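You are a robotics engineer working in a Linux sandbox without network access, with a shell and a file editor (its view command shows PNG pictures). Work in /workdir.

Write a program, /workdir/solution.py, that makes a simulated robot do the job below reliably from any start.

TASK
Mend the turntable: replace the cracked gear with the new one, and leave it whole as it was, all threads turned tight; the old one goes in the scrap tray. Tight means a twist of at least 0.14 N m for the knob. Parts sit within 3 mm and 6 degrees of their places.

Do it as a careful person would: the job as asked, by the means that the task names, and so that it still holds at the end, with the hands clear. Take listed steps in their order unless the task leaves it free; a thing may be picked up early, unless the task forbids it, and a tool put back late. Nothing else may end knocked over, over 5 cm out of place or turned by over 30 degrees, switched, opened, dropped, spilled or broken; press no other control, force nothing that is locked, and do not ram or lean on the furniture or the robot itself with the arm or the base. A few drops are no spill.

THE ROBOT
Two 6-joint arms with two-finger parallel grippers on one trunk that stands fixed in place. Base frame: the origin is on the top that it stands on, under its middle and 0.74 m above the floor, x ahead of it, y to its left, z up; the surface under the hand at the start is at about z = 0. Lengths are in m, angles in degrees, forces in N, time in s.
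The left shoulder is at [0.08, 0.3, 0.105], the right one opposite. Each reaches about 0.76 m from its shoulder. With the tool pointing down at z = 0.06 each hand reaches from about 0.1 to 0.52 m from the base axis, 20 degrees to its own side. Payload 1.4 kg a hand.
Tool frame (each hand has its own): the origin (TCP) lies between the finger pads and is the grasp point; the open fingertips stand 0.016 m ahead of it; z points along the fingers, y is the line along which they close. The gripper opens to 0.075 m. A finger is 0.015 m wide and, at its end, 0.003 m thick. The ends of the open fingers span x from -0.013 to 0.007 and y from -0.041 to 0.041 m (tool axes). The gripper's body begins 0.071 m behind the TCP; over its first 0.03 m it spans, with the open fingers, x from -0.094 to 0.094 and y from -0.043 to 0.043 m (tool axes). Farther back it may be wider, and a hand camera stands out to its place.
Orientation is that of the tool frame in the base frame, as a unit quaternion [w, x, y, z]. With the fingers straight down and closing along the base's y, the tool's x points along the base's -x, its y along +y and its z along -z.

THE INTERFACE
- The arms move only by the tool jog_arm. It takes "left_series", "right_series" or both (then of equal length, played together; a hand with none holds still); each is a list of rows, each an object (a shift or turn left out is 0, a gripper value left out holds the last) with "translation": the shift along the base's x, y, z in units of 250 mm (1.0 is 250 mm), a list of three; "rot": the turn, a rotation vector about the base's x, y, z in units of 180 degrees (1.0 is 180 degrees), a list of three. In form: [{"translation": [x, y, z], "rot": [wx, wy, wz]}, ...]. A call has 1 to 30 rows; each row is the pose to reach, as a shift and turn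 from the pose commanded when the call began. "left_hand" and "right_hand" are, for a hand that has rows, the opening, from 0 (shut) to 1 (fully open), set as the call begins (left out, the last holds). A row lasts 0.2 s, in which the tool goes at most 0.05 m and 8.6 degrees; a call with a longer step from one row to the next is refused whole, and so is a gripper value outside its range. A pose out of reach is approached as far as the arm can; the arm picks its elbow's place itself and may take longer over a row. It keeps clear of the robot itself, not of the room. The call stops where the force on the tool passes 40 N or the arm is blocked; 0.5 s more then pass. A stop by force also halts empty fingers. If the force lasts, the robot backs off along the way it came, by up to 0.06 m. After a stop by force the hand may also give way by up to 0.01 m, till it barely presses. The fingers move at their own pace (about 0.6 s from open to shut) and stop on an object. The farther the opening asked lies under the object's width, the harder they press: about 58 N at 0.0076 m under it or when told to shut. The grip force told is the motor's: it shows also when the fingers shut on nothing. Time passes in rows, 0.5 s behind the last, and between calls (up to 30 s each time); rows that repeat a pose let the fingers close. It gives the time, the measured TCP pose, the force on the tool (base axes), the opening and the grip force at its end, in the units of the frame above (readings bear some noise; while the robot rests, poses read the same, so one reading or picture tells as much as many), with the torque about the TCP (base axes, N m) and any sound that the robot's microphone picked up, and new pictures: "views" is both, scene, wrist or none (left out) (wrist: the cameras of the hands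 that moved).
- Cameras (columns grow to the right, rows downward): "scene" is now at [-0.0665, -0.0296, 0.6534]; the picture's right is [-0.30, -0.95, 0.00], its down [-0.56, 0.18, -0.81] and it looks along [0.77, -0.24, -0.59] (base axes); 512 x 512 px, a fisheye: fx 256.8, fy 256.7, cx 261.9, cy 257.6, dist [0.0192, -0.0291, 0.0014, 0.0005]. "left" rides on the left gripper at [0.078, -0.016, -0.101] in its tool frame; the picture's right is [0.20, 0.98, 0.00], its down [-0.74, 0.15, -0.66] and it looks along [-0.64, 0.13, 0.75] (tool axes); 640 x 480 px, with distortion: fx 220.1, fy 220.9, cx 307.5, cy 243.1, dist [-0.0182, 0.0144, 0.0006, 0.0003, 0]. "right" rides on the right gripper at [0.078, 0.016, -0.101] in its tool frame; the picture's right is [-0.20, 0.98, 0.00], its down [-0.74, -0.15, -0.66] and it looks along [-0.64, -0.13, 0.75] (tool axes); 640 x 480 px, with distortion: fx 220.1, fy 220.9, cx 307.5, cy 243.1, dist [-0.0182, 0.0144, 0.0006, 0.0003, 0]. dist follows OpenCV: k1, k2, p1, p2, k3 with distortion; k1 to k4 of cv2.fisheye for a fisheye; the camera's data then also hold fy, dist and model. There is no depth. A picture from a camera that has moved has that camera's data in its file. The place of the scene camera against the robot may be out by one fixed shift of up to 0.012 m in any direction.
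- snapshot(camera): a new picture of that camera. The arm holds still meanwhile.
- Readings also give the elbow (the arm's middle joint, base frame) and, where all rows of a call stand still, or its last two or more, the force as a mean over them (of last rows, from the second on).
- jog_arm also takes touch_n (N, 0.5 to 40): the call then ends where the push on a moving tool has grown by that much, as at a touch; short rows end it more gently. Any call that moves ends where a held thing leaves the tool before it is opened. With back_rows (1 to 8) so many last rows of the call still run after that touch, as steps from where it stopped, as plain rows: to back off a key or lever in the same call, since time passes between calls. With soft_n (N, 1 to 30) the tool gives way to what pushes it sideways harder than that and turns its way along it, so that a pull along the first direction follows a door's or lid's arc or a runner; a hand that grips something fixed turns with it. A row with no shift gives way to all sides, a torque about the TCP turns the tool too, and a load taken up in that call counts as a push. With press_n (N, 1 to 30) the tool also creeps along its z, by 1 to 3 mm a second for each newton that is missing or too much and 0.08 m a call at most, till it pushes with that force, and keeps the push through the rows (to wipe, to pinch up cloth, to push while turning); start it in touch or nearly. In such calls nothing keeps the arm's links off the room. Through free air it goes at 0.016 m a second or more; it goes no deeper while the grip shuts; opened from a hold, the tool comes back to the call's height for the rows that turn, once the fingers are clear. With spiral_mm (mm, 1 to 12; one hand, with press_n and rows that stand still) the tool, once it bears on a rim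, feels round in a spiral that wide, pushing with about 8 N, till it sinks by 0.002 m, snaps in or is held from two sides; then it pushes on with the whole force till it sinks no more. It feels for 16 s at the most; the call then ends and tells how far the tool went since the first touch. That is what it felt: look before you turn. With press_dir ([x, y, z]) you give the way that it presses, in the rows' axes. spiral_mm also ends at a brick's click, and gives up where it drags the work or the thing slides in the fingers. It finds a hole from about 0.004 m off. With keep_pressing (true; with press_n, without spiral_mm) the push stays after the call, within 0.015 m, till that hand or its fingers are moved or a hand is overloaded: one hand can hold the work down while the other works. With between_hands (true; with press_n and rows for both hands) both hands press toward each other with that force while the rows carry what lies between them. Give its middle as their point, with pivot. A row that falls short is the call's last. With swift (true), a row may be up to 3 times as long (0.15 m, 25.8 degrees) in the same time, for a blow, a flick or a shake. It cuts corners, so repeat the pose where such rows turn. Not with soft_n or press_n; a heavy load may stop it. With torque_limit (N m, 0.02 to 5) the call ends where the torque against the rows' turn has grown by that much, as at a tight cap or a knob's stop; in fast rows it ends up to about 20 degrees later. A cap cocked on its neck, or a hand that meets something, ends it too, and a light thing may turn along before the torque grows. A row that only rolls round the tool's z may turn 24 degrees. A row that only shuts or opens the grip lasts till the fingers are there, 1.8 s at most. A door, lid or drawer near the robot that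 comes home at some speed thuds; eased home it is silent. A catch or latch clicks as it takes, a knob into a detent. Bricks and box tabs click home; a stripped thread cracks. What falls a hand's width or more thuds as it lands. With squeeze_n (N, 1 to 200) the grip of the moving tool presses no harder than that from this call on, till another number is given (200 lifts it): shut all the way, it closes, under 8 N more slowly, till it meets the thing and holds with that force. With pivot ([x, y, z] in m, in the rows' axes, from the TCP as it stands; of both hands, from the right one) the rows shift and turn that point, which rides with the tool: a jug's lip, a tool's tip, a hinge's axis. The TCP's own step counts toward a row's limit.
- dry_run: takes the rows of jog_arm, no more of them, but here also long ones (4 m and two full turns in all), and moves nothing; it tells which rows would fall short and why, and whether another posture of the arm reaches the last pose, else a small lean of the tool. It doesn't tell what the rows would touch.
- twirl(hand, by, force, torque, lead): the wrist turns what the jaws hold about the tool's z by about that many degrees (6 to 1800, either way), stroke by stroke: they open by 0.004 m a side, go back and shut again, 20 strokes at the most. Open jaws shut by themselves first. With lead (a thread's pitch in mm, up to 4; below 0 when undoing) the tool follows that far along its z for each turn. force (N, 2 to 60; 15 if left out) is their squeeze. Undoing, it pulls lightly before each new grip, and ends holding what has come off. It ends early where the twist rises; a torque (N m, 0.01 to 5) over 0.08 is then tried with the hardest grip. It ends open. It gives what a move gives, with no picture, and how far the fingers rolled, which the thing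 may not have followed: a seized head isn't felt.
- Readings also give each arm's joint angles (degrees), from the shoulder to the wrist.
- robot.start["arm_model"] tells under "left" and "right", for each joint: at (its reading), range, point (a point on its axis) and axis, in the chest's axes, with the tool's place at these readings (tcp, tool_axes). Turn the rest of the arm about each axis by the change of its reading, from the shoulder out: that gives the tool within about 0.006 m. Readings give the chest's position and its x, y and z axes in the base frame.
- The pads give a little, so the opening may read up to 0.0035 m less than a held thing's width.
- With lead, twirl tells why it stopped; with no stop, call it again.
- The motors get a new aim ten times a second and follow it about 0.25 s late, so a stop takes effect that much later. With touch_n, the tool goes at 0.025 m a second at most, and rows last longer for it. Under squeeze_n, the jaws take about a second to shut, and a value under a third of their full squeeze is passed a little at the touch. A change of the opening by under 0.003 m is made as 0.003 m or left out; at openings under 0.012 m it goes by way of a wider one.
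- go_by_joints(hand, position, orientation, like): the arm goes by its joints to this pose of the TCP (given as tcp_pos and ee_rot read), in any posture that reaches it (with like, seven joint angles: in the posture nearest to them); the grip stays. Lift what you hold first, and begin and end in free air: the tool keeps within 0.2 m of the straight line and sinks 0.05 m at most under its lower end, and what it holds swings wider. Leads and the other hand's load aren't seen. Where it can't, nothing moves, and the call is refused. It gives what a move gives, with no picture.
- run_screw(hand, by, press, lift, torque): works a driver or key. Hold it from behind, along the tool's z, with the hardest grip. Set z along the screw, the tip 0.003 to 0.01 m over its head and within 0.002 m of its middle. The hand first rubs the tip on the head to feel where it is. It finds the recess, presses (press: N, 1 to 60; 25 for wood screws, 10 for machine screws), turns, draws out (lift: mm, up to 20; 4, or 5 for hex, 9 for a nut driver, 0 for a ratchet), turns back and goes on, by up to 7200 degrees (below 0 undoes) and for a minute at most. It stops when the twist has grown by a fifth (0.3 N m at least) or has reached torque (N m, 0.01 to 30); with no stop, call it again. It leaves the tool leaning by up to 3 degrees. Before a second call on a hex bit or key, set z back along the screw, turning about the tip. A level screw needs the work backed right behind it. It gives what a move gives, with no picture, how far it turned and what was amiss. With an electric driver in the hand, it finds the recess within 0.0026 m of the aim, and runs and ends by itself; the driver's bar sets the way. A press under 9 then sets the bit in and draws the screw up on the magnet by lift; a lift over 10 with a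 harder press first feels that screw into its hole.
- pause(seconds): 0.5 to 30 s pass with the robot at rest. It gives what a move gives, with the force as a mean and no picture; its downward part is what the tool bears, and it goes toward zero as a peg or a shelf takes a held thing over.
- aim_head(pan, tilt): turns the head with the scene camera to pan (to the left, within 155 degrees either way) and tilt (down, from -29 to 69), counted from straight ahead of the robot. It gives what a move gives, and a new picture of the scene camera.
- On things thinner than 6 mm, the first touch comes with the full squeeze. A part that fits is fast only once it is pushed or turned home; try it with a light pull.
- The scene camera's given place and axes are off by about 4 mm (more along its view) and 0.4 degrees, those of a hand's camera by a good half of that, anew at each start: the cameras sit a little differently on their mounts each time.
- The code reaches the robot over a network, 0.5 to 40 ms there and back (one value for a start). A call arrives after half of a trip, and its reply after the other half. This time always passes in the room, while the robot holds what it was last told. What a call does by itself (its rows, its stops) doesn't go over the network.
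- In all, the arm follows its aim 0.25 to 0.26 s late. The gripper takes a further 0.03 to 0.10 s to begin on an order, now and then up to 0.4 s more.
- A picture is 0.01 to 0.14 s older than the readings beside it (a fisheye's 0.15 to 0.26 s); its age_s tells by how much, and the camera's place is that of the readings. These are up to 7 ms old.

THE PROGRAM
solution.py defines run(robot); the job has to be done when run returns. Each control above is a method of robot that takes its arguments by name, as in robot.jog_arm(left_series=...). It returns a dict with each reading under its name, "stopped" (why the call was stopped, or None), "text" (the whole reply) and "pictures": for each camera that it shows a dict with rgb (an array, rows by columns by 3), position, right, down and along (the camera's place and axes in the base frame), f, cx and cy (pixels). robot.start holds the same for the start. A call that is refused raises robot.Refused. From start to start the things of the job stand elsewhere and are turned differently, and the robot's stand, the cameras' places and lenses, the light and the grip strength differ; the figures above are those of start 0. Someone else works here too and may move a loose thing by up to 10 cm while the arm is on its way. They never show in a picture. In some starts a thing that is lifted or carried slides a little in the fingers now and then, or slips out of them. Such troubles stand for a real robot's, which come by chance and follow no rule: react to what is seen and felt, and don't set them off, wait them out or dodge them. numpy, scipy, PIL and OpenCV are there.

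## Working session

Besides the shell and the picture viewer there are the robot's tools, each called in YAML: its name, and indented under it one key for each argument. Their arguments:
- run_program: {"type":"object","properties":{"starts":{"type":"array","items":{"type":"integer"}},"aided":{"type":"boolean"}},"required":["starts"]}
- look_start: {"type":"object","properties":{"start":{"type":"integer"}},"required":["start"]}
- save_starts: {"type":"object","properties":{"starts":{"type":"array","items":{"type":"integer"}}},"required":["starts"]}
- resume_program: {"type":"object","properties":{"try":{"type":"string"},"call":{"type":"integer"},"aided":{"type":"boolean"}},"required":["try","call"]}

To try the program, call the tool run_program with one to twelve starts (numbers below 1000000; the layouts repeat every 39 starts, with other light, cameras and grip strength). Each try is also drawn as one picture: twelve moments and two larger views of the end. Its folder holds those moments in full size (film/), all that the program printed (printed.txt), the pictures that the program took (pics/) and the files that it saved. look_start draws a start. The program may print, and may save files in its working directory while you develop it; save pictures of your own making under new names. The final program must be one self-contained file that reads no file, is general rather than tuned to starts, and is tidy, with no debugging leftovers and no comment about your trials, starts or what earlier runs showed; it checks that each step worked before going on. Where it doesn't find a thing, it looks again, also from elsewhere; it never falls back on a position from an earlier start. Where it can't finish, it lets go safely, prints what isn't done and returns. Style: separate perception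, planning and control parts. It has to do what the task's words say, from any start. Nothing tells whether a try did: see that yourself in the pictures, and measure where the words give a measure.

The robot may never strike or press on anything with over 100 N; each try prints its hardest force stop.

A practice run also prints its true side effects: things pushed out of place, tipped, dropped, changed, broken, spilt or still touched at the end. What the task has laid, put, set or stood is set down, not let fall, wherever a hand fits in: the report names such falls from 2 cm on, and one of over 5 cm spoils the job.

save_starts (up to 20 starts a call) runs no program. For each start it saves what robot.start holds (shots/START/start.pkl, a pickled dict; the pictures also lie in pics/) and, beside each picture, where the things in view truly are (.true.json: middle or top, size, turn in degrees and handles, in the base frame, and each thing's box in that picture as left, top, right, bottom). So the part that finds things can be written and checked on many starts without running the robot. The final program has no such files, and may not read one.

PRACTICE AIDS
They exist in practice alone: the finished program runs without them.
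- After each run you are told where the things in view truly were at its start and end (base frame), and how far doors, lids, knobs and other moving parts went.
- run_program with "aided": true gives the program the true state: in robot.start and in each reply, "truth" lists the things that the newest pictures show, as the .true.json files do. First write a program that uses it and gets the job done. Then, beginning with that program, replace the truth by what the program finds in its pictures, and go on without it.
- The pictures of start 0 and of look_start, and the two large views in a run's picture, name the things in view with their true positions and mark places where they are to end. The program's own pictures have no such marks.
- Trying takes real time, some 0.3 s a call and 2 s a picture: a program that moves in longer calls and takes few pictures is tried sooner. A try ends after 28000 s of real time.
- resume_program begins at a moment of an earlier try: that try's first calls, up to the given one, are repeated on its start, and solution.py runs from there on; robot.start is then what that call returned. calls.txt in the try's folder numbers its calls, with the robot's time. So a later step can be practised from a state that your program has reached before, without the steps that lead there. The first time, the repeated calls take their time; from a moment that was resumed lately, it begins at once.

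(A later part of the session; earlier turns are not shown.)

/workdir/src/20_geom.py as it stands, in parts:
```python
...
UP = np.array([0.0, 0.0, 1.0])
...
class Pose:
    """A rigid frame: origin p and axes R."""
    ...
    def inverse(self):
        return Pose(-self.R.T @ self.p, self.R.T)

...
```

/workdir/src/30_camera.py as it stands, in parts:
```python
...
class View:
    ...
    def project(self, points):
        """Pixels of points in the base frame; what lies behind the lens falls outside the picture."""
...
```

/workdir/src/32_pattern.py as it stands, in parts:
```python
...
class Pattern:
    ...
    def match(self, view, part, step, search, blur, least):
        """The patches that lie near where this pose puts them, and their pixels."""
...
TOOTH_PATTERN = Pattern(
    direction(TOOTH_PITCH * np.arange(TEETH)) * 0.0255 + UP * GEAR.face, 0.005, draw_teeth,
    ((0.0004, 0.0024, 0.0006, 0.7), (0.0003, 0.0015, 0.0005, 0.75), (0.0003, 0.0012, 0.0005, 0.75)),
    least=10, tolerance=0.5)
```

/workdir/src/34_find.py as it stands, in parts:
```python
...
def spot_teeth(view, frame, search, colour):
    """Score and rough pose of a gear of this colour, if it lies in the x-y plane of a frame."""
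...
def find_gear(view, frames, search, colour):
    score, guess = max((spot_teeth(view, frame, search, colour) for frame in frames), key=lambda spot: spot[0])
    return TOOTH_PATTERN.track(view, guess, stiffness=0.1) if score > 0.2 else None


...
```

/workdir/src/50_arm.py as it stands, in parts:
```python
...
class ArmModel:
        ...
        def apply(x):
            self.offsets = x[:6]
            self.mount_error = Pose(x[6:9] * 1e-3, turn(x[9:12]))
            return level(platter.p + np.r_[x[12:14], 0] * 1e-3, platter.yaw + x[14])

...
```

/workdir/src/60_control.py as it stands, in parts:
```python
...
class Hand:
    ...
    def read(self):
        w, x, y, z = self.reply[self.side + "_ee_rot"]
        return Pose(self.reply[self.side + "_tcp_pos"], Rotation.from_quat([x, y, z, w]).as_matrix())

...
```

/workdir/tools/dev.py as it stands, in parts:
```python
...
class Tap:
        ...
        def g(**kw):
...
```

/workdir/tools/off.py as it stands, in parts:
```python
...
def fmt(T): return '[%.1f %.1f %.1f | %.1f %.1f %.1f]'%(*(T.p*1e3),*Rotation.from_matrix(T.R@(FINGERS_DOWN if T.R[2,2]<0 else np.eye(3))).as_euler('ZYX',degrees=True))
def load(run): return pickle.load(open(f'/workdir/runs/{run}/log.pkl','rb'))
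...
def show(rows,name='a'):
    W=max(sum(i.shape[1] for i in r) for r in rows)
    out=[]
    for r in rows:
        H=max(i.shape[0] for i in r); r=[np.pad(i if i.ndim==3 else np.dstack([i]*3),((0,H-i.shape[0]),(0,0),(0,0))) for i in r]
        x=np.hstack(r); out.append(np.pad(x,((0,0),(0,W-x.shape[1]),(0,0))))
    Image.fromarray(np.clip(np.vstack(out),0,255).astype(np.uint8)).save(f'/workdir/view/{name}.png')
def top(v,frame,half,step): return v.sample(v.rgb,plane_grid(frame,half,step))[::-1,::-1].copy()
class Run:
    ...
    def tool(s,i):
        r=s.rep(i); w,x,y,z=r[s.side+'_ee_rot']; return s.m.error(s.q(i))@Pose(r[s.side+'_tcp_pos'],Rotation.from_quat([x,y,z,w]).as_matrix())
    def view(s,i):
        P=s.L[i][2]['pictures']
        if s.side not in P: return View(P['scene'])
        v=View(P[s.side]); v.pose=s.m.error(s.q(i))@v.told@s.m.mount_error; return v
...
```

run_program:
  starts: [2,4,5,6,9,10,11,12,13,14]
  aided: true

```text
start 2: the program ran to its end; ended at 384 s after 291 calls; force stops 0; side effects: none; picture: runs/021_start2/film.png
truly, at the start (base frame, m): new gear middle [0.225, -0.348, 0.01], turned 72.0 degrees; marker platter middle [0.267, -0.158, 0.077], turned -45.0 degrees; knob middle [0.267, -0.158, 0.098], turned -45.0 degrees; scrap tray top [0.422, -0.306, 0.004], turned -62.0 degrees; scrap tray middle [0.422, -0.306, 0.014], turned -62.0 degrees; leaflet middle [0.485, -0.057, 0.133], turned -47.0 degrees; pinion middle [0.535, -0.511, 0.009], turned 45.0 degrees; rubber pad middle [0.638, -0.402, 0.012], turned -30.0 degrees; toothed rack middle [0.606, -0.491, 0.017], turned -40.0 degrees; servo middle [0.591, -0.569, 0.025], turned -33.0 degrees; gripper finger middle [0.701, -0.451, 0.043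], turned -55.0 degrees
truly, at the end (base frame, m): idler wheel middle [0.292, -0.184, 0.047], turned -45.0 degrees; new gear middle [0.267, -0.158, 0.056], turned 120.0 degrees; marker platter middle [0.166, 0.036, 0.011], turned -6.0 degrees; knob middle [0.088, -0.113, 0.011], turned 21.0 degrees; cracked gear middle [0.429, -0.308, 0.014], turned -78.0 degrees; scrap tray top [0.422, -0.306, 0.004], turned -62.0 degrees; scrap tray middle [0.422, -0.306, 0.014], turned -62.0 degrees; leaflet middle [0.485, -0.057, 0.133], turned -47.0 degrees; rubber pad middle [0.638, -0.402, 0.012], turned -30.0 degrees; servo middle [0.591, -0.569, 0.025], turned -33.0 degrees
Trouble at 'fit the new gear': the new gear doesn't sit in its place.
Trouble at 'fit the new gear': the new gear doesn't sit in its place.
Trouble at 'fit the new gear': the new gear doesn't sit in its place.
Trouble at 'fit the new gear': the new gear doesn't sit in its place.
Trouble at 'fit the new gear': the new gear doesn't sit in its place.
Trouble at 'fit the new gear': the new gear doesn't sit in its place.
Not done: fit the new gear, fit the platter, start the knob on its thread, turn the knob tight, check the turntable.

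start 4: the program ran to its end; ended at 214 s after 275 calls; force stops 0; side effects: none; picture: runs/021_start4/film.png
truly, at the start (base frame, m): new gear middle [0.369, -0.099, 0.01], turned -174.0 degrees; marker platter middle [0.227, -0.1, 0.077], turned -90.0 degrees; knob middle [0.227, -0.1, 0.098], turned -90.0 degrees; scrap tray top [0.309, -0.319, 0.004], turned -71.0 degrees; scrap tray middle [0.309, -0.319, 0.014], turned -71.0 degrees; leaflet middle [0.537, -0.207, 0.133], turned -87.0 degrees; rubber pad middle [0.317, -0.535, 0.012], turned -75.0 degrees; gripper finger middle [0.327, -0.615, 0.043], turned -100.0 degrees; toothed rack middle [0.232, -0.576, 0.017], turned -85.0 degrees; pinion middle [0.167, -0.54, 0.009], turned 0.0 degrees; servo middle [0.165, -0.62, 0.025], turned -78.0 degrees
truly, at the end (base frame, m): marker platter middle [0.227, -0.1, 0.077], turned -88.0 degrees; knob middle [0.09, -0.105, 0.011], turned -49.0 degrees; scrap tray top [0.309, -0.319, 0.004], turned -71.0 degrees; scrap tray middle [0.309, -0.319, 0.014], turned -71.0 degrees
Trouble at 'put the knob aside': the arm was stopped on its way.
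Trouble at 'put the knob aside': the arm was stopped on its way.
Trouble at 'put the knob aside': the knob was not found at rest within reach.
Trouble at 'put the knob aside': the knob was not found at rest within reach.
Trouble at 'put the knob aside': the knob was not found at rest within reach.
Trouble at 'put the knob aside': the knob was not found at rest within reach.
Not done: put the knob aside, put the platter aside, grip the cracked gear, put the cracked gear in the scrap tray, fit the new gear, fit the platter, start the knob on its thread, turn the knob tight, check the turntable.

start 5: the program ran to its end; ended at 488 s after 352 calls; force stops 0; side effects: none; picture: runs/021_start5/film.png
truly, at the start (base frame, m): new gear middle [0.303, -0.28, 0.01], turned 138.0 degrees; marker platter middle [0.277, -0.1, 0.077], turned -90.0 degrees; knob middle [0.277, -0.1, 0.098], turned -90.0 degrees; scrap tray top [0.436, -0.301, 0.004], turned -67.0 degrees; scrap tray middle [0.436, -0.301, 0.014], turned -67.0 degrees; rubber pad middle [0.367, -0.535, 0.012], turned -75.0 degrees; leaflet middle [0.518, 0.003, 0.133], turned -91.0 degrees; toothed rack middle [0.282, -0.576, 0.017], turned -85.0 degrees; pinion middle [0.217, -0.54, 0.009], turned 0.0 degrees; gripper finger middle [0.377, -0.615, 0.043], turned -100.0 degrees; servo middle [0.215, -0.62, 0.025], turned -78.0 degrees
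truly, at the end (base frame, m): marker platter middle [0.277, -0.1, 0.077], turned -90.0 degrees; knob middle [0.277, -0.1, 0.098], turned 64.0 degrees; cracked gear middle [0.441, -0.303, 0.014], turned -133.0 degrees; scrap tray top [0.436, -0.301, 0.004], turned -67.0 degrees; leaflet middle [0.518, 0.003, 0.133], turned -91.0 degrees; scrap tray middle [0.436, -0.301, 0.014], turned -67.0 degrees
Trouble at 'fit the new gear': the new gear doesn't sit in its place.
Trouble at 'fit the new gear': the new gear doesn't sit in its place.
Trouble at 'fit the new gear': the new gear doesn't sit in its place.
Trouble at 'fit the new gear': the new gear doesn't sit in its place.
The turntable is mended.

start 6: the program ran to its end; ended at 386 s after 274 calls; force stops 0; side effects: none; picture: runs/021_start6/film.png
truly, at the start (base frame, m): new gear middle [0.278, -0.373, 0.01], turned 117.0 degrees; marker platter middle [0.267, -0.158, 0.077], turned -45.0 degrees; knob middle [0.267, -0.158, 0.098], turned -45.0 degrees; scrap tray top [0.485, -0.244, 0.004], turned -45.0 degrees; scrap tray middle [0.485, -0.244, 0.014], turned -45.0 degrees; pinion middle [0.535, -0.511, 0.009], turned 45.0 degrees; rubber pad middle [0.638, -0.402, 0.012], turned -30.0 degrees; leaflet middle [0.375, 0.086, 0.133], turned -39.0 degrees; servo middle [0.591, -0.569, 0.025], turned -33.0 degrees; gripper finger middle [0.701, -0.451, 0.043], turned -55.0 degrees
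truly, at the end (base frame, m): marker platter middle [0.266, -0.158, 0.077], turned -45.0 degrees; knob middle [0.267, -0.158, 0.098], turned 88.0 degrees; cracked gear middle [0.483, -0.239, 0.014], turned -87.0 degrees; scrap tray top [0.485, -0.244, 0.004], turned -45.0 degrees; scrap tray middle [0.485, -0.244, 0.014], turned -45.0 degrees; leaflet middle [0.375, 0.086, 0.133], turned -39.0 degrees; pinion middle [0.535, -0.511, 0.009], turned 45.0 degrees; rubber pad middle [0.638, -0.402, 0.012], turned -30.0 degrees; servo middle [0.591, -0.569, 0.025], turned -33.0 degrees
The turntable is mended.

start 9: the program ran to its end; ended at 538 s after 372 calls; force stops 0; side effects: none; picture: runs/021_start9/film.png
truly, at the start (base frame, m): new gear middle [0.218, -0.227, 0.01], turned -14.0 degrees; marker platter middle [0.277, -0.1, 0.077], turned -90.0 degrees; knob middle [0.277, -0.1, 0.098], turned -90.0 degrees; scrap tray top [0.307, -0.385, 0.004], turned -7.0 degrees; scrap tray middle [0.307, -0.385, 0.014], turned -7.0 degrees; leaflet middle [0.593, -0.123, 0.133], turned -84.0 degrees; rubber pad middle [0.367, -0.535, 0.012], turned -75.0 degrees; toothed rack middle [0.282, -0.576, 0.017], turned -85.0 degrees; pinion middle [0.217, -0.54, 0.009], turned 0.0 degrees; gripper finger middle [0.377, -0.615, 0.043], turned -100.0 degrees; servo middle [0.215, -0.62, 0.025], turned -78.0 degrees
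truly, at the end (base frame, m): marker platter middle [0.277, -0.1, 0.077], turned -91.0 degrees; knob middle [0.277, -0.1, 0.098], turned 39.0 degrees; cracked gear middle [0.313, -0.387, 0.014], turned -136.0 degrees; leaflet middle [0.593, -0.123, 0.133], turned -84.0 degrees; scrap tray middle [0.306, -0.385, 0.014], turned -7.0 degrees
Trouble at 'fit the new gear': the new gear doesn't sit in its place.
Trouble at 'fit the new gear': the new gear doesn't sit in its place.
The turntable is mended.

start 10: the program ran to its end; ended at 428 s after 300 calls; force stops 0; side effects: none; picture: runs/021_start10/film.png
truly, at the start (base frame, m): new gear middle [0.274, -0.381, 0.01], turned 72.0 degrees; marker platter middle [0.267, -0.158, 0.077], turned -45.0 degrees; knob middle [0.267, -0.158, 0.098], turned -45.0 degrees; scrap tray top [0.413, -0.304, 0.004], turned -66.0 degrees; scrap tray middle [0.413, -0.304, 0.014], turned -66.0 degrees; pinion middle [0.535, -0.511, 0.009], turned 45.0 degrees; rubber pad middle [0.638, -0.402, 0.012], turned -30.0 degrees; leaflet middle [0.52, -0.004, 0.133], turned -52.0 degrees; servo middle [0.591, -0.569, 0.025], turned -33.0 degrees; gripper finger middle [0.701, -0.451, 0.043], turned -55.0 degrees
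truly, at the end (base frame, m): marker platter middle [0.266, -0.158, 0.077], turned -45.0 degrees; knob middle [0.267, -0.158, 0.098], turned -80.0 degrees; cracked gear middle [0.414, -0.302, 0.014], turned -79.0 degrees; scrap tray top [0.413, -0.304, 0.004], turned -66.0 degrees; scrap tray middle [0.413, -0.304, 0.014], turned -66.0 degrees; leaflet middle [0.52, -0.004, 0.133], turned -52.0 degrees
Trouble at 'fit the platter': the platter didn't go down the spindle.
The turntable is mended.

start 11: the program ran to its end; ended at 382 s after 299 calls; force stops 0; side effects: none; picture: runs/021_start11/film.png
truly, at the start (base frame, m): new gear middle [0.291, -0.388, 0.01], turned -155.0 degrees; marker platter middle [0.267, -0.158, 0.077], turned -45.0 degrees; knob middle [0.267, -0.158, 0.098], turned -45.0 degrees; scrap tray top [0.434, -0.333, 0.004], turned -158.0 degrees; scrap tray middle [0.434, -0.333, 0.014], turned -158.0 degrees; pinion middle [0.535, -0.511, 0.009], turned 45.0 degrees; rubber pad middle [0.638, -0.402, 0.012], turned -30.0 degrees; leaflet middle [0.556, -0.051, 0.133], turned -64.0 degrees; servo middle [0.591, -0.569, 0.025], turned -33.0 degrees; gripper finger middle [0.701, -0.451, 0.043], turned -55.0 degrees
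truly, at the end (base frame, m): idler wheel middle [0.292, -0.183, 0.047], turned -45.0 degrees; new gear middle [0.266, -0.158, 0.056], turned -101.0 degrees; marker platter middle [0.184, 0.051, 0.011], turned -9.0 degrees; knob middle [0.094, -0.109, 0.011], turned 24.0 degrees; cracked gear middle [0.438, -0.333, 0.014], turned -102.0 degrees; scrap tray top [0.434, -0.333, 0.004], turned -158.0 degrees; scrap tray middle [0.434, -0.333, 0.014], turned -158.0 degrees; leaflet middle [0.556, -0.051, 0.133], turned -64.0 degrees; rubber pad middle [0.638, -0.402, 0.012], turned -30.0 degrees; servo middle [0.591, -0.569, 0.025], turned -33.0 degrees
Trouble at 'fit the new gear': the new gear doesn't sit in its place.
Trouble at 'fit the new gear': the new gear doesn't sit in its place.
Trouble at 'fit the new gear': the new gear doesn't sit in its place.
Trouble at 'fit the new gear': the new gear doesn't sit in its place.
Trouble at 'fit the new gear': the new gear doesn't sit in its place.
Trouble at 'fit the new gear': the new gear doesn't sit in its place.
Not done: fit the new gear, fit the platter, start the knob on its thread, turn the knob tight, check the turntable.

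start 12: the program ran to its end; ended at 449 s after 544 calls; force stops 0; side effects: none; picture: runs/021_start12/film.png
truly, at the start (base frame, m): new gear middle [0.127, -0.187, 0.01], turned 117.0 degrees; marker platter middle [0.277, -0.1, 0.077], turned -90.0 degrees; knob middle [0.277, -0.1, 0.098], turned -90.0 degrees; scrap tray top [0.308, -0.297, 0.004], turned -98.0 degrees; scrap tray middle [0.308, -0.297, 0.014], turned -98.0 degrees; leaflet middle [0.54, -0.207, 0.133], turned -82.0 degrees; rubber pad middle [0.367, -0.535, 0.012], turned -75.0 degrees; toothed rack middle [0.282, -0.576, 0.017], turned -85.0 degrees; pinion middle [0.217, -0.54, 0.009], turned 0.0 degrees; gripper finger middle [0.377, -0.615, 0.043], turned -100.0 degrees; servo middle [0.215, -0.62, 0.025], turned -78.0 degrees
truly, at the end (base frame, m): new gear middle [0.127, -0.187, 0.01], turned 117.0 degrees; marker platter middle [0.277, -0.1, 0.077], turned -90.0 degrees; knob middle [0.277, -0.1, 0.104], turned 41.0 degrees; scrap tray top [0.308, -0.297, 0.004], turned -98.0 degrees; scrap tray middle [0.308, -0.297, 0.014], turned -98.0 degrees; leaflet middle [0.54, -0.207, 0.133], turned -82.0 degrees
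Trouble at 'put the knob aside': the knob slipped out of the fingers.
Trouble at 'put the knob aside': the knob was not found at rest within reach.
Trouble at 'put the knob aside': the knob was not found at rest within reach.
Trouble at 'put the knob aside': the knob was not found at rest within reach.
Trouble at 'put the knob aside': the knob was not found at rest within reach.
Trouble at 'put the knob aside': the knob was not found at rest within reach.
Not done: put the knob aside, put the platter aside, grip the cracked gear, put the cracked gear in the scrap tray, fit the new gear, fit the platter, start the knob on its thread, turn the knob tight, check the turntable.

start 13: the program ran to its end; ended at 391 s after 278 calls; force stops 0; side effects: none; picture: runs/021_start13/film.png
truly, at the start (base frame, m): new gear middle [0.16, 0.218, 0.01], turned -36.0 degrees; marker platter middle [0.277, 0.4, 0.077], turned -90.0 degrees; knob middle [0.277, 0.4, 0.098], turned -90.0 degrees; scrap tray top [0.328, 0.188, 0.004], turned -78.0 degrees; slotted cover middle [0.392, -0.28, 0.004], turned -88.0 degrees; leaflet middle [0.596, -0.28, 0.133], turned -90.0 degrees; gripper finger middle [0.377, -0.115, 0.043], turned -100.0 degrees; toothed rack middle [0.302, -0.484, 0.017], turned 95.0 degrees; servo middle [0.215, -0.12, 0.025], turned -78.0 degrees; rubber pad middle [0.367, -0.035, 0.012], turned -75.0 degrees; toothed rack middle [0.282, -0.076, 0.017], turned -85.0 degrees; pinion middle [0.217, -0.04, 0.009], turned 0.0 degrees; leaflet middle [0.541, 0.465, 0.133], turned -95.0 degrees; scrap tray middle [0.328, 0.188, 0.014], turned -78.0 degrees
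truly, at the end (base frame, m): marker platter middle [0.277, 0.4, 0.077], turned -90.0 degrees; knob middle [0.277, 0.4, 0.098], turned 60.0 degrees; cracked gear middle [0.331, 0.184, 0.014], turned -137.0 degrees; scrap tray top [0.328, 0.188, 0.004], turned -78.0 degrees; slotted cover middle [0.392, -0.28, 0.004], turned -88.0 degrees; leaflet middle [0.596, -0.28, 0.133], turned -90.0 degrees; gripper finger middle [0.377, -0.115, 0.043], turned -100.0 degrees; toothed rack middle [0.302, -0.484, 0.017], turned 95.0 degrees; scrap tray middle [0.328, 0.188, 0.014], turned -78.0 degrees; leaflet middle [0.541, 0.465, 0.133], turned -95.0 degrees; servo middle [0.215, -0.12, 0.025], turned -78.0 degrees; rubber pad middle [0.367, -0.035, 0.012], turned -75.0 degrees; toothed rack middle [0.282, -0.076, 0.017], turned -85.0 degrees; pinion middle [0.217, -0.04, 0.009], turned 0.0 degrees
The turntable is mended.

start 14: the program ran to its end; ended at 396 s after 338 calls; force stops 0; side effects: none; picture: runs/021_start14/film.png
truly, at the start (base frame, m): new gear middle [0.154, -0.161, 0.01], turned 87.0 degrees; marker platter middle [0.277, -0.1, 0.077], turned -90.0 degrees; knob middle [0.277, -0.1, 0.098], turned -90.0 degrees; scrap tray top [0.292, -0.294, 0.004], turned -89.0 degrees; scrap tray middle [0.292, -0.294, 0.014], turned -89.0 degrees; leaflet middle [0.54, -0.082, 0.133], turned -85.0 degrees; rubber pad middle [0.367, -0.535, 0.012], turned -75.0 degrees; toothed rack middle [0.282, -0.576, 0.017], turned -85.0 degrees; pinion middle [0.217, -0.54, 0.009], turned 0.0 degrees; gripper finger middle [0.377, -0.615, 0.043], turned -100.0 degrees; servo middle [0.215, -0.62, 0.025], turned -78.0 degrees
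truly, at the end (base frame, m): idler wheel middle [0.277, -0.136, 0.047], turned -90.0 degrees; marker platter middle [0.277, -0.1, 0.077], turned -90.0 degrees; knob middle [0.277, -0.1, 0.098], turned 54.0 degrees; cracked gear middle [0.294, -0.295, 0.014], turned -135.0 degrees; scrap tray top [0.292, -0.294, 0.004], turned -89.0 degrees; scrap tray middle [0.292, -0.294, 0.014], turned -89.0 degrees; rubber pad middle [0.367, -0.535, 0.012], turned -75.0 degrees; pinion middle [0.217, -0.54, 0.009], turned 0.0 degrees; toothed rack middle [0.282, -0.576, 0.017], turned -85.0 degrees; leaflet middle [0.54, -0.082, 0.133], turned -85.0 degrees; gripper finger middle [0.377, -0.615, 0.043], turned -100.0 degrees; servo middle [0.215, -0.62, 0.025], turned -78.0 degrees
The turntable is mended.
```

```bash
cd /workdir; for s in 2 11 5 9; do echo "== $s"; grep -E "measure (new|cracked)|SETBACK|grip new" runs/021_start$s/dev.txt | cut -c1-130 | head -12; done
```

```text
== 2
> measure cracked gear True [267.4 -159.0 48.1 | -3.8 -0.2 0.0] ([0.267, -0.158, 0.056], -45.0, 0)
> measure cracked gear True [268.3 -158.1 47.2 | -3.7 -0.2 0.2] ([0.267, -0.158, 0.056], -45.0, 0)
> measure cracked gear False [429.2 -305.8 5.4 | -38.6 0.3 -0.2] ([0.429, -0.308, 0.014], -78.0, 0)
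> measure new gear True [224.5 -350.0 0.4 | 2.1 0.7 -0.9] ([0.225, -0.348, 0.01], 72.0, 0)
> measure new gear True [225.4 -349.9 -0.4 | 2.3 0.5 -0.7] ([0.225, -0.348, 0.01], 72.0, 0)
> grip new gear False [-0.3 0.0 28.0 | -18.3 0.5 0.8] at [270.3 -159.2 112.7 | 52.5 -0.3 -0.1] ([0.269, -0.159, 0.122], 122.0, 0)
> measure new gear True [267.0 -158.8 48.9 | 51.8 -0.6 -0.3] ([0.267, -0.158, 0.056], 121.0, 0)
>> SETBACK 178 the new gear doesn't sit in its place
> measure new gear True [267.5 -158.6 48.4 | 52.1 -0.3 -0.1] ([0.267, -0.158, 0.056], 121.0, 0)
> measure new gear True [267.8 -158.9 47.9 | 51.8 0.1 0.3] ([0.267, -0.158, 0.056], 121.0, 0)
> grip new gear False [0.7 0.0 27.6 | -17.4 0.2 -0.2] at [269.6 -157.5 111.7 | 51.8 -0.2 0.2] ([0.269, -0.156, 0.119], 122.0, 0)
> measure new gear True [266.9 -159.4 49.1 | 51.9 -0.3 0.1] ([0.267, -0.158, 0.056], 121.0, 0)
== 11
> measure cracked gear True [251.2 -159.6 47.3 | -4.9 -0.1 0.4] ([0.267, -0.158, 0.056], -45.0, 0)
> measure cracked gear True [251.7 -159.2 47.0 | -5.0 -0.1 0.2] ([0.267, -0.158, 0.056], -45.0, 0)
> measure cracked gear True [423.1 -338.1 2.7 | -62.5 -3.3 -0.4] ([0.438, -0.333, 0.014], -102.0, 0)
> measure new gear True [261.1 -483.0 2.2 | 5.3 -0.1 -0.6] ([0.281, -0.481, 0.01], -159.0, 0)
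> measure new gear True [262.8 -482.4 2.8 | 5.6 0.1 -0.4] ([0.281, -0.481, 0.01], -159.0, 0)
> measure new gear True [263.3 -482.3 2.9 | 5.8 -0.3 -0.5] ([0.281, -0.481, 0.01], -159.0, 0)
> grip new gear True [0.7 -0.1 25.8 | -48.0 -0.5 0.7] at [254.9 -155.6 110.8 | 78.0 -0.5 -0.1] ([0.27, -0.155, 0.119], -87.0, 0)
> measure new gear True [249.9 -158.0 48.5 | 78.6 -0.0 -0.2] ([0.266, -0.157, 0.056], -86.0, 0)
>> SETBACK 182 the new gear doesn't sit in its place
> measure new gear True [251.0 -158.5 48.6 | 78.6 0.0 -0.3] ([0.266, -0.157, 0.056], -86.0, 0)
> measure new gear True [251.3 -159.3 47.0 | 78.4 0.2 0.1] ([0.266, -0.157, 0.056], -86.0, 0)
> grip new gear True [-0.1 -0.1 28.2 | -42.1 -0.3 -0.2] at [254.0 -157.5 110.8 | 79.0 -0.7 -0.3] ([0.268, -0.156, 0.12], -86.0, 0)
== 5
> measure cracked gear True [278.5 -100.6 47.3 | 6.7 -0.7 -0.3] ([0.277, -0.1, 0.056], -90.0, 0)
> measure cracked gear True [279.0 -99.4 47.2 | 6.9 -0.5 0.3] ([0.277, -0.1, 0.056], -90.0, 0)
> measure cracked gear True [446.0 -302.5 1.9 | -35.2 -0.4 1.3] ([0.441, -0.303, 0.014], -133.0, 0)
> measure new gear True [304.7 -280.3 -0.1 | -0.7 0.3 -0.7] ([0.303, -0.28, 0.01], 138.0, 0)
> measure new gear True [305.6 -279.8 -0.7 | -0.8 0.1 -0.7] ([0.303, -0.28, 0.01], 138.0, 0)
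> grip new gear True [2.1 -1.0 27.2 | 6.7 1.3 1.9] at [282.3 -102.3 115.2 | 33.7 0.6 -1.8] ([0.28, -0.101, 0.124], 173.0, 1)
> measure new gear True [277.8 -100.3 48.5 | 35.5 0.1 -0.4] ([0.277, -0.1, 0.056], 174.0, 0)
>> SETBACK 175 the new gear doesn't sit in its place
> measure new gear True [278.3 -100.2 47.8 | 35.6 -0.0 -0.7] ([0.277, -0.1, 0.056], 174.0, 0)
> measure new gear True [278.9 -99.5 46.8 | 35.5 -0.5 -0.5] ([0.277, -0.1, 0.056], 174.0, 0)
> grip new gear False [0.1 0.0 27.4 | 7.2 -0.3 0.2] at [282.3 -100.6 112.6 | 35.1 -0.4 -0.4] ([0.28, -0.1, 0.122], 173.0, 0)
> measure new gear True [277.6 -101.2 48.3 | 33.4 -0.4 -0.9] ([0.277, -0.1, 0.056], 172.0, 0)
== 9
> measure cracked gear True [279.4 -106.3 47.6 | 6.0 -0.6 -0.2] ([0.277, -0.1, 0.056], -90.0, 0)
> measure cracked gear True [280.3 -105.4 47.2 | 5.9 -0.7 0.2] ([0.277, -0.1, 0.056], -90.0, 0)
> measure cracked gear True [314.3 -393.6 3.4 | -40.5 -1.1 -3.8] ([0.313, -0.387, 0.014], -136.0, 0)
> measure new gear True [220.1 -233.0 -0.3 | -1.4 0.1 -0.4] ([0.218, -0.227, 0.01], -14.0, 0)
> measure new gear True [220.3 -231.8 -0.8 | -1.2 0.1 -0.4] ([0.218, -0.227, 0.01], -14.0, 0)
> grip new gear True [0.1 -1.0 27.8 | 8.8 0.8 0.2] at [282.3 -105.5 113.6 | 32.2 -0.2 -0.1] ([0.279, -0.099, 0.123], 19.0, 1)
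> measure new gear True [279.6 -106.5 48.7 | 34.4 -0.2 -0.3] ([0.277, -0.1, 0.056], 21.0, 0)
>> SETBACK 178 the new gear doesn't sit in its place
> measure new gear True [280.7 -107.5 48.1 | 34.2 0.1 -0.3] ([0.277, -0.1, 0.056], 21.0, 0)
> measure new gear True [281.3 -106.6 47.6 | 34.4 -0.5 0.1] ([0.277, -0.1, 0.056], 21.0, 0)
> grip new gear False [0.5 0.0 28.1 | 7.0 -0.4 0.2] at [282.8 -106.6 113.3 | 33.5 -0.4 -0.1] ([0.279, -0.1, 0.122], 19.0, 0)
> measure new gear True [279.7 -107.0 48.9 | 30.9 -0.1 -0.6] ([0.277, -0.1, 0.056], 18.0, 0)
```

```bash
cd /workdir; echo == 4; awk '/STEP put the knob aside/{f=1} f' runs/021_start4/dev.txt | grep -v 'fall short' | cut -c1-260 | head -32; echo == 12; awk '/STEP put the knob aside/{f=1} f' runs/021_start12/dev.txt | cut -c1-230 | head -16;  grep -B8 -m1 'STEP put the knob aside' runs/021_start12/dev.txt | cut -c1-200
```

```text
== 4
>> STEP put the knob aside 101 146s
>> CHECKPOINT 101 2
  #102 147.6s series=5 [228.3 -91.1 154.2 | 137.9 1.5 -1.3] F [-1.9, -3.6, -2.4] Mz 0.03 w 28.1 60.1
> grip knob True [-0.9 -0.2 23.0 | 0.0 0.0 0.0] at [222.3 -95.5 128.3 | 138.6 1.0 0.8] ([0.229, -0.096, 0.138], 52.0, 1)
  #106 dry_run every row is in reach
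  #107 152.0s series=15 [86.1 -99.9 71.2 | 38.2 -1.8 0.6] F [1.4, 3.3, 1.2] Mz 0.06 w 28.1 60.3
> grip knob True [0.3 0.2 23.0 | 0.0 0.0 0.0] at [81.1 -107.3 47.5 | 38.8 0.4 0.2] ([0.09, -0.107, 0.057], -48.0, 0)
  #109 153.2s series=3 [83.4 -101.5 48.3 | 38.1 -1.7 0.5] F [1.6, 0.7, 2.0] Mz 0.07 w 28.1 60.0
  #110 154.3s series=3 [82.2 -99.9 40.7 | 38.2 -2.1 0.8] F [-0.1, -0.8, 3.0] Mz 0.03 w 28.1 59.5
  #111 156.1s series=8 touch_n=9 [83.2 -101.2 26.9 | 37.8 -2.1 0.4] F [-0.8, 4.3, 3.2] Mz 0.05 w 28.1 59.9 stopped in row 6: TOUCH; aim on line
  #112 157.1s series=1 hand=0.6 [78.6 -99.0 29.0 | 37.8 -1.1 1.9] F [-5.1, 3.9, 6.4] Mz 0.11 w 44.7 0.0
  #113 159.5s series=27 [81.1 -98.7 185.3 | 37.8 -2.2 2.2] F [-1.0, -3.5, -3.2] Mz -0.03 w 45.0 0.2 right hand out of reach, approached as far as the arm can: row 9 (row 9: joint 4 at its end (1 is at the shoulder); short by 0.02 m and 0.0 degrees)
>> SETBACK 113 the arm was stopped on its way
  #114 160.8s series=1 hand=0.813 [81.0 -99.3 185.2 | 37.8 -2.2 2.2] F [0.4, -1.1, -0.5] Mz -0.01 w 61.1 0.1
  #115 161.6s series=20 [81.8 -98.3 185.7 | 37.6 -2.2 2.1] F [-1.8, -3.0, -4.4] Mz -0.08 w 61.1 0.1 right hand out of reach, approached as far as the arm can: row 1 (row 1: joint 4 at its end (1 is at the shoulder); short by 0.018 m and 0.0 degrees)
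>> STEP put the knob aside 115 162s
>> CHECKPOINT 115 2
  #116 162.6s series=1 hand=0.6 [82.0 -98.0 186.1 | 37.4 -2.0 2.2] F [-1.8, -2.8, -4.1] Mz 0.01 w 45.0 0.1
  #118 dry_run every row is in reach
  #119 164.8s series=6 [78.3 -102.1 69.6 | 38.5 -1.1 1.2] F [-0.7, 0.9, 0.8] Mz -0.07 w 45.0 0.1
> measure knob True [76.9 -108.3 3.2 | 38.5 0.1 -0.1] ([0.086, -0.107, 0.011], -49.0, 0)
  #121 166.0s series=3 [77.9 -100.6 43.9 | 38.8 -1.2 1.0] F [0.5, -0.8, 1.7] Mz -0.03 w 45.0 0.1
> measure knob True [75.6 -108.9 3.2 | 38.5 0.1 -0.1] ([0.086, -0.107, 0.011], -49.0, 0)
  #123 167.8s series=6 [80.5 -102.0 27.8 | 39.0 -2.1 0.2] F [-1.6, -1.2, 5.1] Mz 0.03 w 45.0 0.1
  #124 168.8s series=1 hand=0.0 [80.9 -101.8 27.4 | 38.9 -2.2 0.2] F [0.2, 4.0, 5.6] Mz -0.01 w 28.1 59.8
  #125 170.8s series=7 [82.5 -99.7 65.0 | 38.8 -2.7 0.3] F [-0.3, 0.1, -2.3] Mz -0.02 w 28.1 59.7
> grip knob True [-0.1 0.2 23.5 | 1.1 0.2 -0.2] at [78.4 -107.0 40.7 | 38.4 -0.3 0.0] ([0.088, -0.105, 0.048], -49.0, 1)
  #129 dry_run every row is in reach
  #130 172.4s series=2 [83.7 -98.6 67.6 | 38.5 -2.7 0.4] F [-2.2, -1.2, -2.4] Mz -0.01 w 28.1 59.8
> grip knob True [-0.2 0.3 23.5 | 1.1 0.2 -0.2] at [79.5 -105.7 43.2 | 38.1 -0.4 0.2] ([0.088, -0.104, 0.051], -49.0, 1)
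  #132 173.6s series=3 [83.3 -102.6 48.8 | 38.4 -2.5 0.1] F [-2.4, 0.6, 1.7] Mz -0.03 w 28.1 60.3
  #133 174.7s series=3 [85.0 -99.3 41.8 | 38.1 -2.5 0.2] F [-1.1, 0.1, 2.2] Mz -0.06 w 28.1 60.4
== 12
>> STEP put the knob aside 108 157s
>> CHECKPOINT 108 2
  #109 158.6s series=5 [293.7 -89.8 152.2 | 59.3 -3.2 -1.7] F [-4.5, -3.8, -3.5] Mz 0.08 w 0.0 36.6
>> SETBACK 109 the knob slipped out of the fingers
  #110 160.0s series=1 hand=0.6 [293.6 -90.0 152.4 | 59.3 -3.3 -1.8] F [-0.4, -0.1, 0.6] Mz 0.02 w 45.0 0.1
  #111 161.1s series=3 [293.3 -90.7 179.6 | 58.8 -3.3 -1.7] F [-4.8, -4.8, -5.2] Mz 0.05 w 45.0 0.1
>> STEP put the knob aside 111 161s
>> CHECKPOINT 111 2
  #112 161.9s series=1 hand=0.6 [292.9 -91.0 179.7 | 58.8 -3.2 -1.6] F [-4.3, -4.1, -4.2] Mz 0.08 w 45.0 0.0
  #113 dry_run every row is in reach
  #114 163.7s series=5 [288.2 -94.3 191.9 | 40.6 -17.5 0.2] F [2.8, 3.1, 4.0] Mz 0.07 w 45.0 0.0
> measure knob True [293.2 -90.7 71.5 | 60.5 0.0 0.0] ([0.277, -0.1, 0.104], 41.0, 0)
  #116 dry_run every row is in reach
  #117 165.8s series=6 [289.7 -96.7 136.2 | 25.5 1.3 -1.2] F [0.3, 1.6, 1.6] Mz 0.07 w 45.0 0.0
> measure knob True [292.1 -96.1 71.5 | 60.5 0.0 0.0] ([0.277, -0.1, 0.104], 41.0, 0)
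  #119 167.0s series=3 [289.1 -99.8 109.0 | 25.1 1.5 -1.3] F [5.4, 3.8, 2.1] Mz 0.03 w 45.0 0.0
  #102 147.9s series=2 [280.1 -104.2 120.4 | 129.2 0.9 1.9] F [1.1, 0.9, -2.5] Mz -0.03 w 28.1 56.0
  #103 148.8s series=2 [279.7 -104.7 117.9 | 129.3 0.9 2.0] F [3.2, 3.3, 4.3] Mz -0.05 w 28.1 56.2
  #104 150.2s series=1 hand=0.6 [279.8 -105.0 118.0 | 129.2 0.9 2.0] F [0.6, -0.3, -0.8] Mz -0.02 w 45.0 0.1
  #105 152.9s series=10 swift=True [279.1 -101.2 116.1 | -49.5 -0.3 -1.1] F [5.3, 3.7, 2.1] Mz 0.06 w 45.0 0.2
  #106 153.8s series=1 hand=0.0 [278.9 -101.4 115.9 | -49.9 -0.3 -0.9] F [2.5, 3.0, -0.3] Mz 0.1 w 28.1 55.9
  #107 156.1s series=11 swift=True [294.6 -89.6 117.0 | 60.3 -3.4 -1.7] F [-1.8, -1.8, -0.8] Mz 0.08 w 0.0 37.1 stopped in row 7: the held thing left the tool; the commanded pose is now the measured o
  #108 157.1s series=2 [294.5 -90.0 122.0 | 59.8 -3.3 -1.6] F [-4.2, -3.2, -3.2] Mz 0.1 w 0.0 36.4
> knob [298.2 -85.6 99.4 | 61.1 -4.5 -1.5] platt [280.3 -99.4 66.0 | -0.1 0.0 0.0] crack None new g [125.9 -186.0 0.0 | 0.0 0.0 0.0] tray [320.9 -303.0 0.0 | 80.0 0.0 0.0] housing [280.3 -99.4 0.0 | 0
>> STEP put the knob aside 108 157s
```

```bash
cd /workdir; cat >> tools/off.py <<'E'
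import re
def parse(s):
    a=[float(x) for x in re.findall(r'-?[\d.]+',s)]; return Pose(np.array(a[:3])*1e-3,Rotation.from_euler('ZYX',a[3:6],degrees=True).as_matrix())
def events(run,pat):
    """(index of the picture's call, line) for the dev lines that match"""
    L=load(run); n=0; out=[]
    for l in open(f'/workdir/runs/{run}/dev.txt'):
        m=re.match(r'  #(\d+)',l)
        if m: n=int(m.group(1))
        elif re.search(pat,l):
            i=n+1
            while i<len(L) and L[i][0]=='snapshot' and L[i][1]['camera']=='scene': i+=1
            out.append((i,l.strip()))
    return out
E
cat > /tmp/a.py <<'E'
exec(open('/workdir/tools/off.py').read())
row=[]
for run in sorted(glob.glob('/workdir/runs/02[01]_*')):
    run=run.split('/')[-1]; ev=events(run,'> grip .*gear')
    if not ev: continue
    R=Run(run)
    for i,l in ev[:3]:
        v=R.view(i); g=parse(l.split(' at ')[1].split('(')[0]); col='tan' if 'crack' in l else 'white'
        sc,gu=spot_teeth(v,g,0.015,col); n=[len(TOOTH_PATTERN.match(v,gu,*st)[0]) for st in TOOTH_PATTERN.stages]
        print(run,i,l.split('[')[0],'%.2f'%sc,n)
        if 'False' in l and len(row)<6: row.append(cv2.resize(top(v,g@Pose(UP*0.01),0.04,0.0004),None,fx=1,fy=1))
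show([row])
E
python3 /tmp/a.py
```

```text
020_start0 144 > grip cracked gear True  0.37 [16, 13, 11]
020_start0 170 > grip new gear True  0.33 [15, 15, 13]
020_start1 150 > grip cracked gear True  0.36 [15, 14, 14]
020_start1 179 > grip new gear True  0.36 [17, 16, 14]
020_start3 148 > grip cracked gear True  0.40 [16, 15, 11]
020_start3 173 > grip new gear True  0.39 [17, 16, 16]
021_start10 143 > grip cracked gear False  0.37 [10, 9, 8]
021_start10 167 > grip new gear True  0.39 [18, 17, 17]
021_start11 147 > grip cracked gear True  0.45 [15, 13, 13]
021_start11 174 > grip new gear True  0.42 [18, 15, 16]
021_start11 195 > grip new gear True  0.49 [19, 19, 19]
021_start13 144 > grip cracked gear True  0.45 [15, 15, 14]
021_start13 168 > grip new gear True  0.40 [16, 15, 15]
021_start14 204 > grip cracked gear True  0.40 [15, 14, 10]
021_start14 228 > grip new gear True  0.33 [16, 14, 14]
021_start2 145 > grip cracked gear False  0.40 [11, 10, 10]
021_start2 169 > grip new gear False  0.40 [16, 14, 14]
021_start2 191 > grip new gear False  0.44 [16, 16, 15]
021_start5 145 > grip cracked gear True  0.39 [15, 14, 14]
021_start5 167 > grip new gear True  0.38 [17, 14, 14]
021_start5 188 > grip new gear False  0.37 [17, 14, 13]
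021_start6 144 > grip cracked gear False  0.41 [12, 12, 11]
021_start6 168 > grip new gear True  0.43 [18, 16, 16]
021_start9 145 > grip cracked gear True  0.38 [15, 13, 10]
021_start9 169 > grip new gear True  0.38 [16, 13, 13]
021_start9 192 > grip new gear False  0.39 [16, 14, 13]
```

View /workdir/view/a.png

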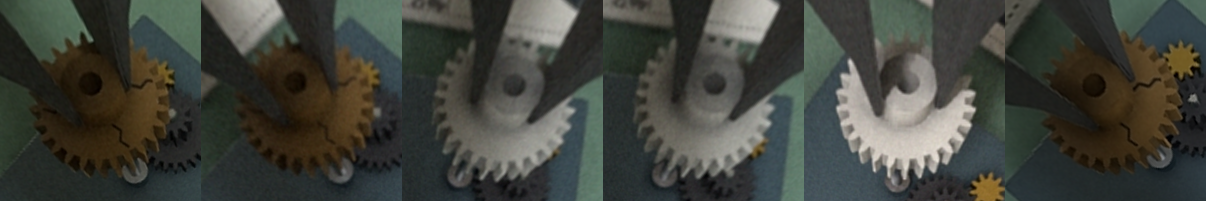

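```bash
cd /workdir; cat > /tmp/a.py <<'E'
exec(open('/workdir/tools/off.py').read())
for run in sorted(glob.glob('/workdir/runs/02[01]_*')):
    run=run.split('/')[-1]; ev=events(run,'> grip .*gear')
    if not ev: continue
    R=Run(run)
    for i,l in ev[:2]:
        v=R.view(i); g=parse(l.split(' at ')[1].split('(')[0]); col='tan' if 'crack' in l else 'white'
        TOOTH_PATTERN.least=7; TOOTH_PATTERN.tolerance=1.0
        p=find_gear(v,[g],0.015,col)
        if p is None: print(run,i,None); continue
        pts,px=TOOTH_PATTERN.match(v,p,*TOOTH_PATTERN.stages[-1]); e=np.sort(np.hypot(*(v.project(p.apply(pts))-px).T))
        print(run,i,col,fmt(R.tool(i).inverse()@p),np.round(e[[4,7,-1]],2),len(e),'%.1f'%(R.tool(i).inverse()@p).tilt,l.split('(')[1].split(']')[1])
E
python3 /tmp/a.py | cut -c1-150; for d in runs/02[01]_*; do echo -n "$d: "; awk '/STEP fit|STEP start/{printf " |%s ", $5} /touch_n=(12|14|8) /{match($0,/\[[-0-9. ]*\|/); split(substr($0,RSTART+1,RLENGTH-2),a," "); printf "%s%s ", ($0~/touch_n=14/?"s":""),a[3]} END{print ""}' $d/dev.txt | cut -c1-250; done
```

```text
020_start0 144 tan [1.3 1.1 27.4 | 35.6 0.7 0.4] [0.17 0.21 0.86] 15 179.2 , -89.0, 0)
020_start0 170 white [0.6 -0.4 28.6 | -59.8 3.4 1.3] [0.24 0.27 1.68] 14 176.3 , 63.0, 0)
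020_start1 150 tan [0.4 -1.1 30.7 | 33.8 0.4 0.3] [0.18 0.36 1.12] 15 179.5 , -90.0, 0)
020_start1 179 white [2.8 -1.1 31.2 | -13.0 1.6 1.3] [0.12 0.21 1.21] 14 178.0 , -51.0, 0)
020_start3 148 tan [-0.0 0.1 28.0 | 36.9 0.6 0.7] [0.12 0.16 0.73] 15 179.1 , -90.0, 0)
020_start3 173 white [0.2 0.2 27.2 | -1.4 0.2 0.2] [0.2  0.38 0.88] 14 179.7 , -29.0, 1)
021_start10 143 tan [-0.3 -0.2 29.3 | 38.0 -0.3 0.5] [0.35 1.12 1.18] 9 179.4 , -45.0, 0)
021_start10 167 white [1.4 -0.1 26.5 | -21.0 1.5 0.7] [0.23 0.3  1.76] 17 178.3 , 122.0, 0)
021_start11 147 tan [0.4 0.3 28.7 | 56.7 0.3 -0.3] [0.25 0.35 0.74] 13 179.6 , -45.0, 1)
021_start11 174 white [0.7 -0.1 25.8 | -48.0 -0.5 0.7] [0.15 0.23 1.37] 16 179.1 , -87.0, 0)
021_start13 144 tan [1.2 0.1 27.6 | 17.7 0.7 0.2] [0.11 0.19 1.1 ] 15 179.2 , -91.0, 0)
021_start13 168 white [2.9 0.0 27.5 | -96.1 -0.2 -0.5] [0.26 0.41 1.07] 15 179.5 , 80.0, 1)
021_start14 204 tan [0.3 0.4 27.2 | 39.0 0.9 0.8] [0.14 0.19 1.08] 15 178.8 , -90.0, 0)
021_start14 228 white [1.8 -0.4 26.2 | 89.1 -0.7 0.8] [0.16 0.34 1.38] 14 179.0 , 36.0, 1)
021_start2 145 tan [-2.1 -0.3 31.5 | 34.4 2.7 -1.7] [0.23 0.54 1.01] 10 176.8 , -43.0, 1)
021_start2 169 white [1.6 -1.2 26.8 | -17.3 2.9 0.7] [0.3  0.45 0.89] 14 177.0 , 122.0, 0)
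021_start5 145 tan [0.4 -1.3 28.1 | 36.1 0.7 1.4] [0.14 0.26 1.25] 14 178.4 , -90.0, 0)
021_start5 167 white [2.2 -1.0 27.2 | 6.7 1.5 1.9] [0.2  0.32 1.23] 14 177.6 , 173.0, 1)
021_start6 144 tan [0.8 -1.0 28.7 | 53.1 0.2 -0.7] [0.37 0.58 1.31] 12 179.3 , -45.0, 0)
021_start6 168 white [2.0 -1.2 27.9 | -25.3 0.6 0.0] [0.19 0.28 1.26] 16 179.4 , 176.0, 1)
021_start9 145 tan [0.7 -0.8 29.3 | 34.9 0.9 0.7] [0.19 0.23 1.54] 16 178.8 , -89.0, 0)
021_start9 169 white [0.1 -1.0 27.8 | 8.8 0.9 0.2] [0.17 0.22 1.35] 13 179.1 , 19.0, 1)
runs/020_start0:  |new 114.7 s74.2  |platter 89.7  |knob 118.1 
runs/020_start1:  |new 74.3  |platter 111.3 s111.1 s111.1 s111.0 s89.5  |knob 112.9 112.8 
runs/020_start2: 
runs/020_start3:  |new 73.9  |platter 112.9 s112.6 s90.9  |knob 118.9 117.1 
runs/021_start10:  |new 74.0  |platter 112.3 s112.2 s112.4 s112.4 s112.3 s112.3  |platter 90.8  |knob 117.3 117.2 
runs/021_start11:  |new 73.3  |new 116.2 s74.5  |new 117.4 s76.1  |new 75.8  |new 117.3 s75.7  |new 76.4 
runs/021_start12: 
runs/021_start13:  |new 72.7  |platter 89.2  |knob 115.5 115.4 
runs/021_start14:  |new 75.5  |platter 93.7  |knob 123.4 121.2 
runs/021_start2:  |new 114.8 s72.9  |new 115.1 s74.3  |new 74.2  |new 115.7 s74.2  |new 116.1 s74.3  |new 115.2 s73.3 
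runs/021_start4: 
runs/021_start5:  |new 74.8  |new 116.6 s74.6  |new 76.1  |new 76.8  |new 115.8 s74.0  |platter 91.9  |knob 116.9 
runs/021_start6:  |new 73.0  |platter 88.9  |knob 119.1 
runs/021_start9:  |new 113.5 s71.7  |new 114.5 s73.4  |new 115.8 s115.6 s115.5 s73.8  |platter 109.9 s87.7  |knob 115.1 115.2 115.2 115.4 115.7 113.8 
```

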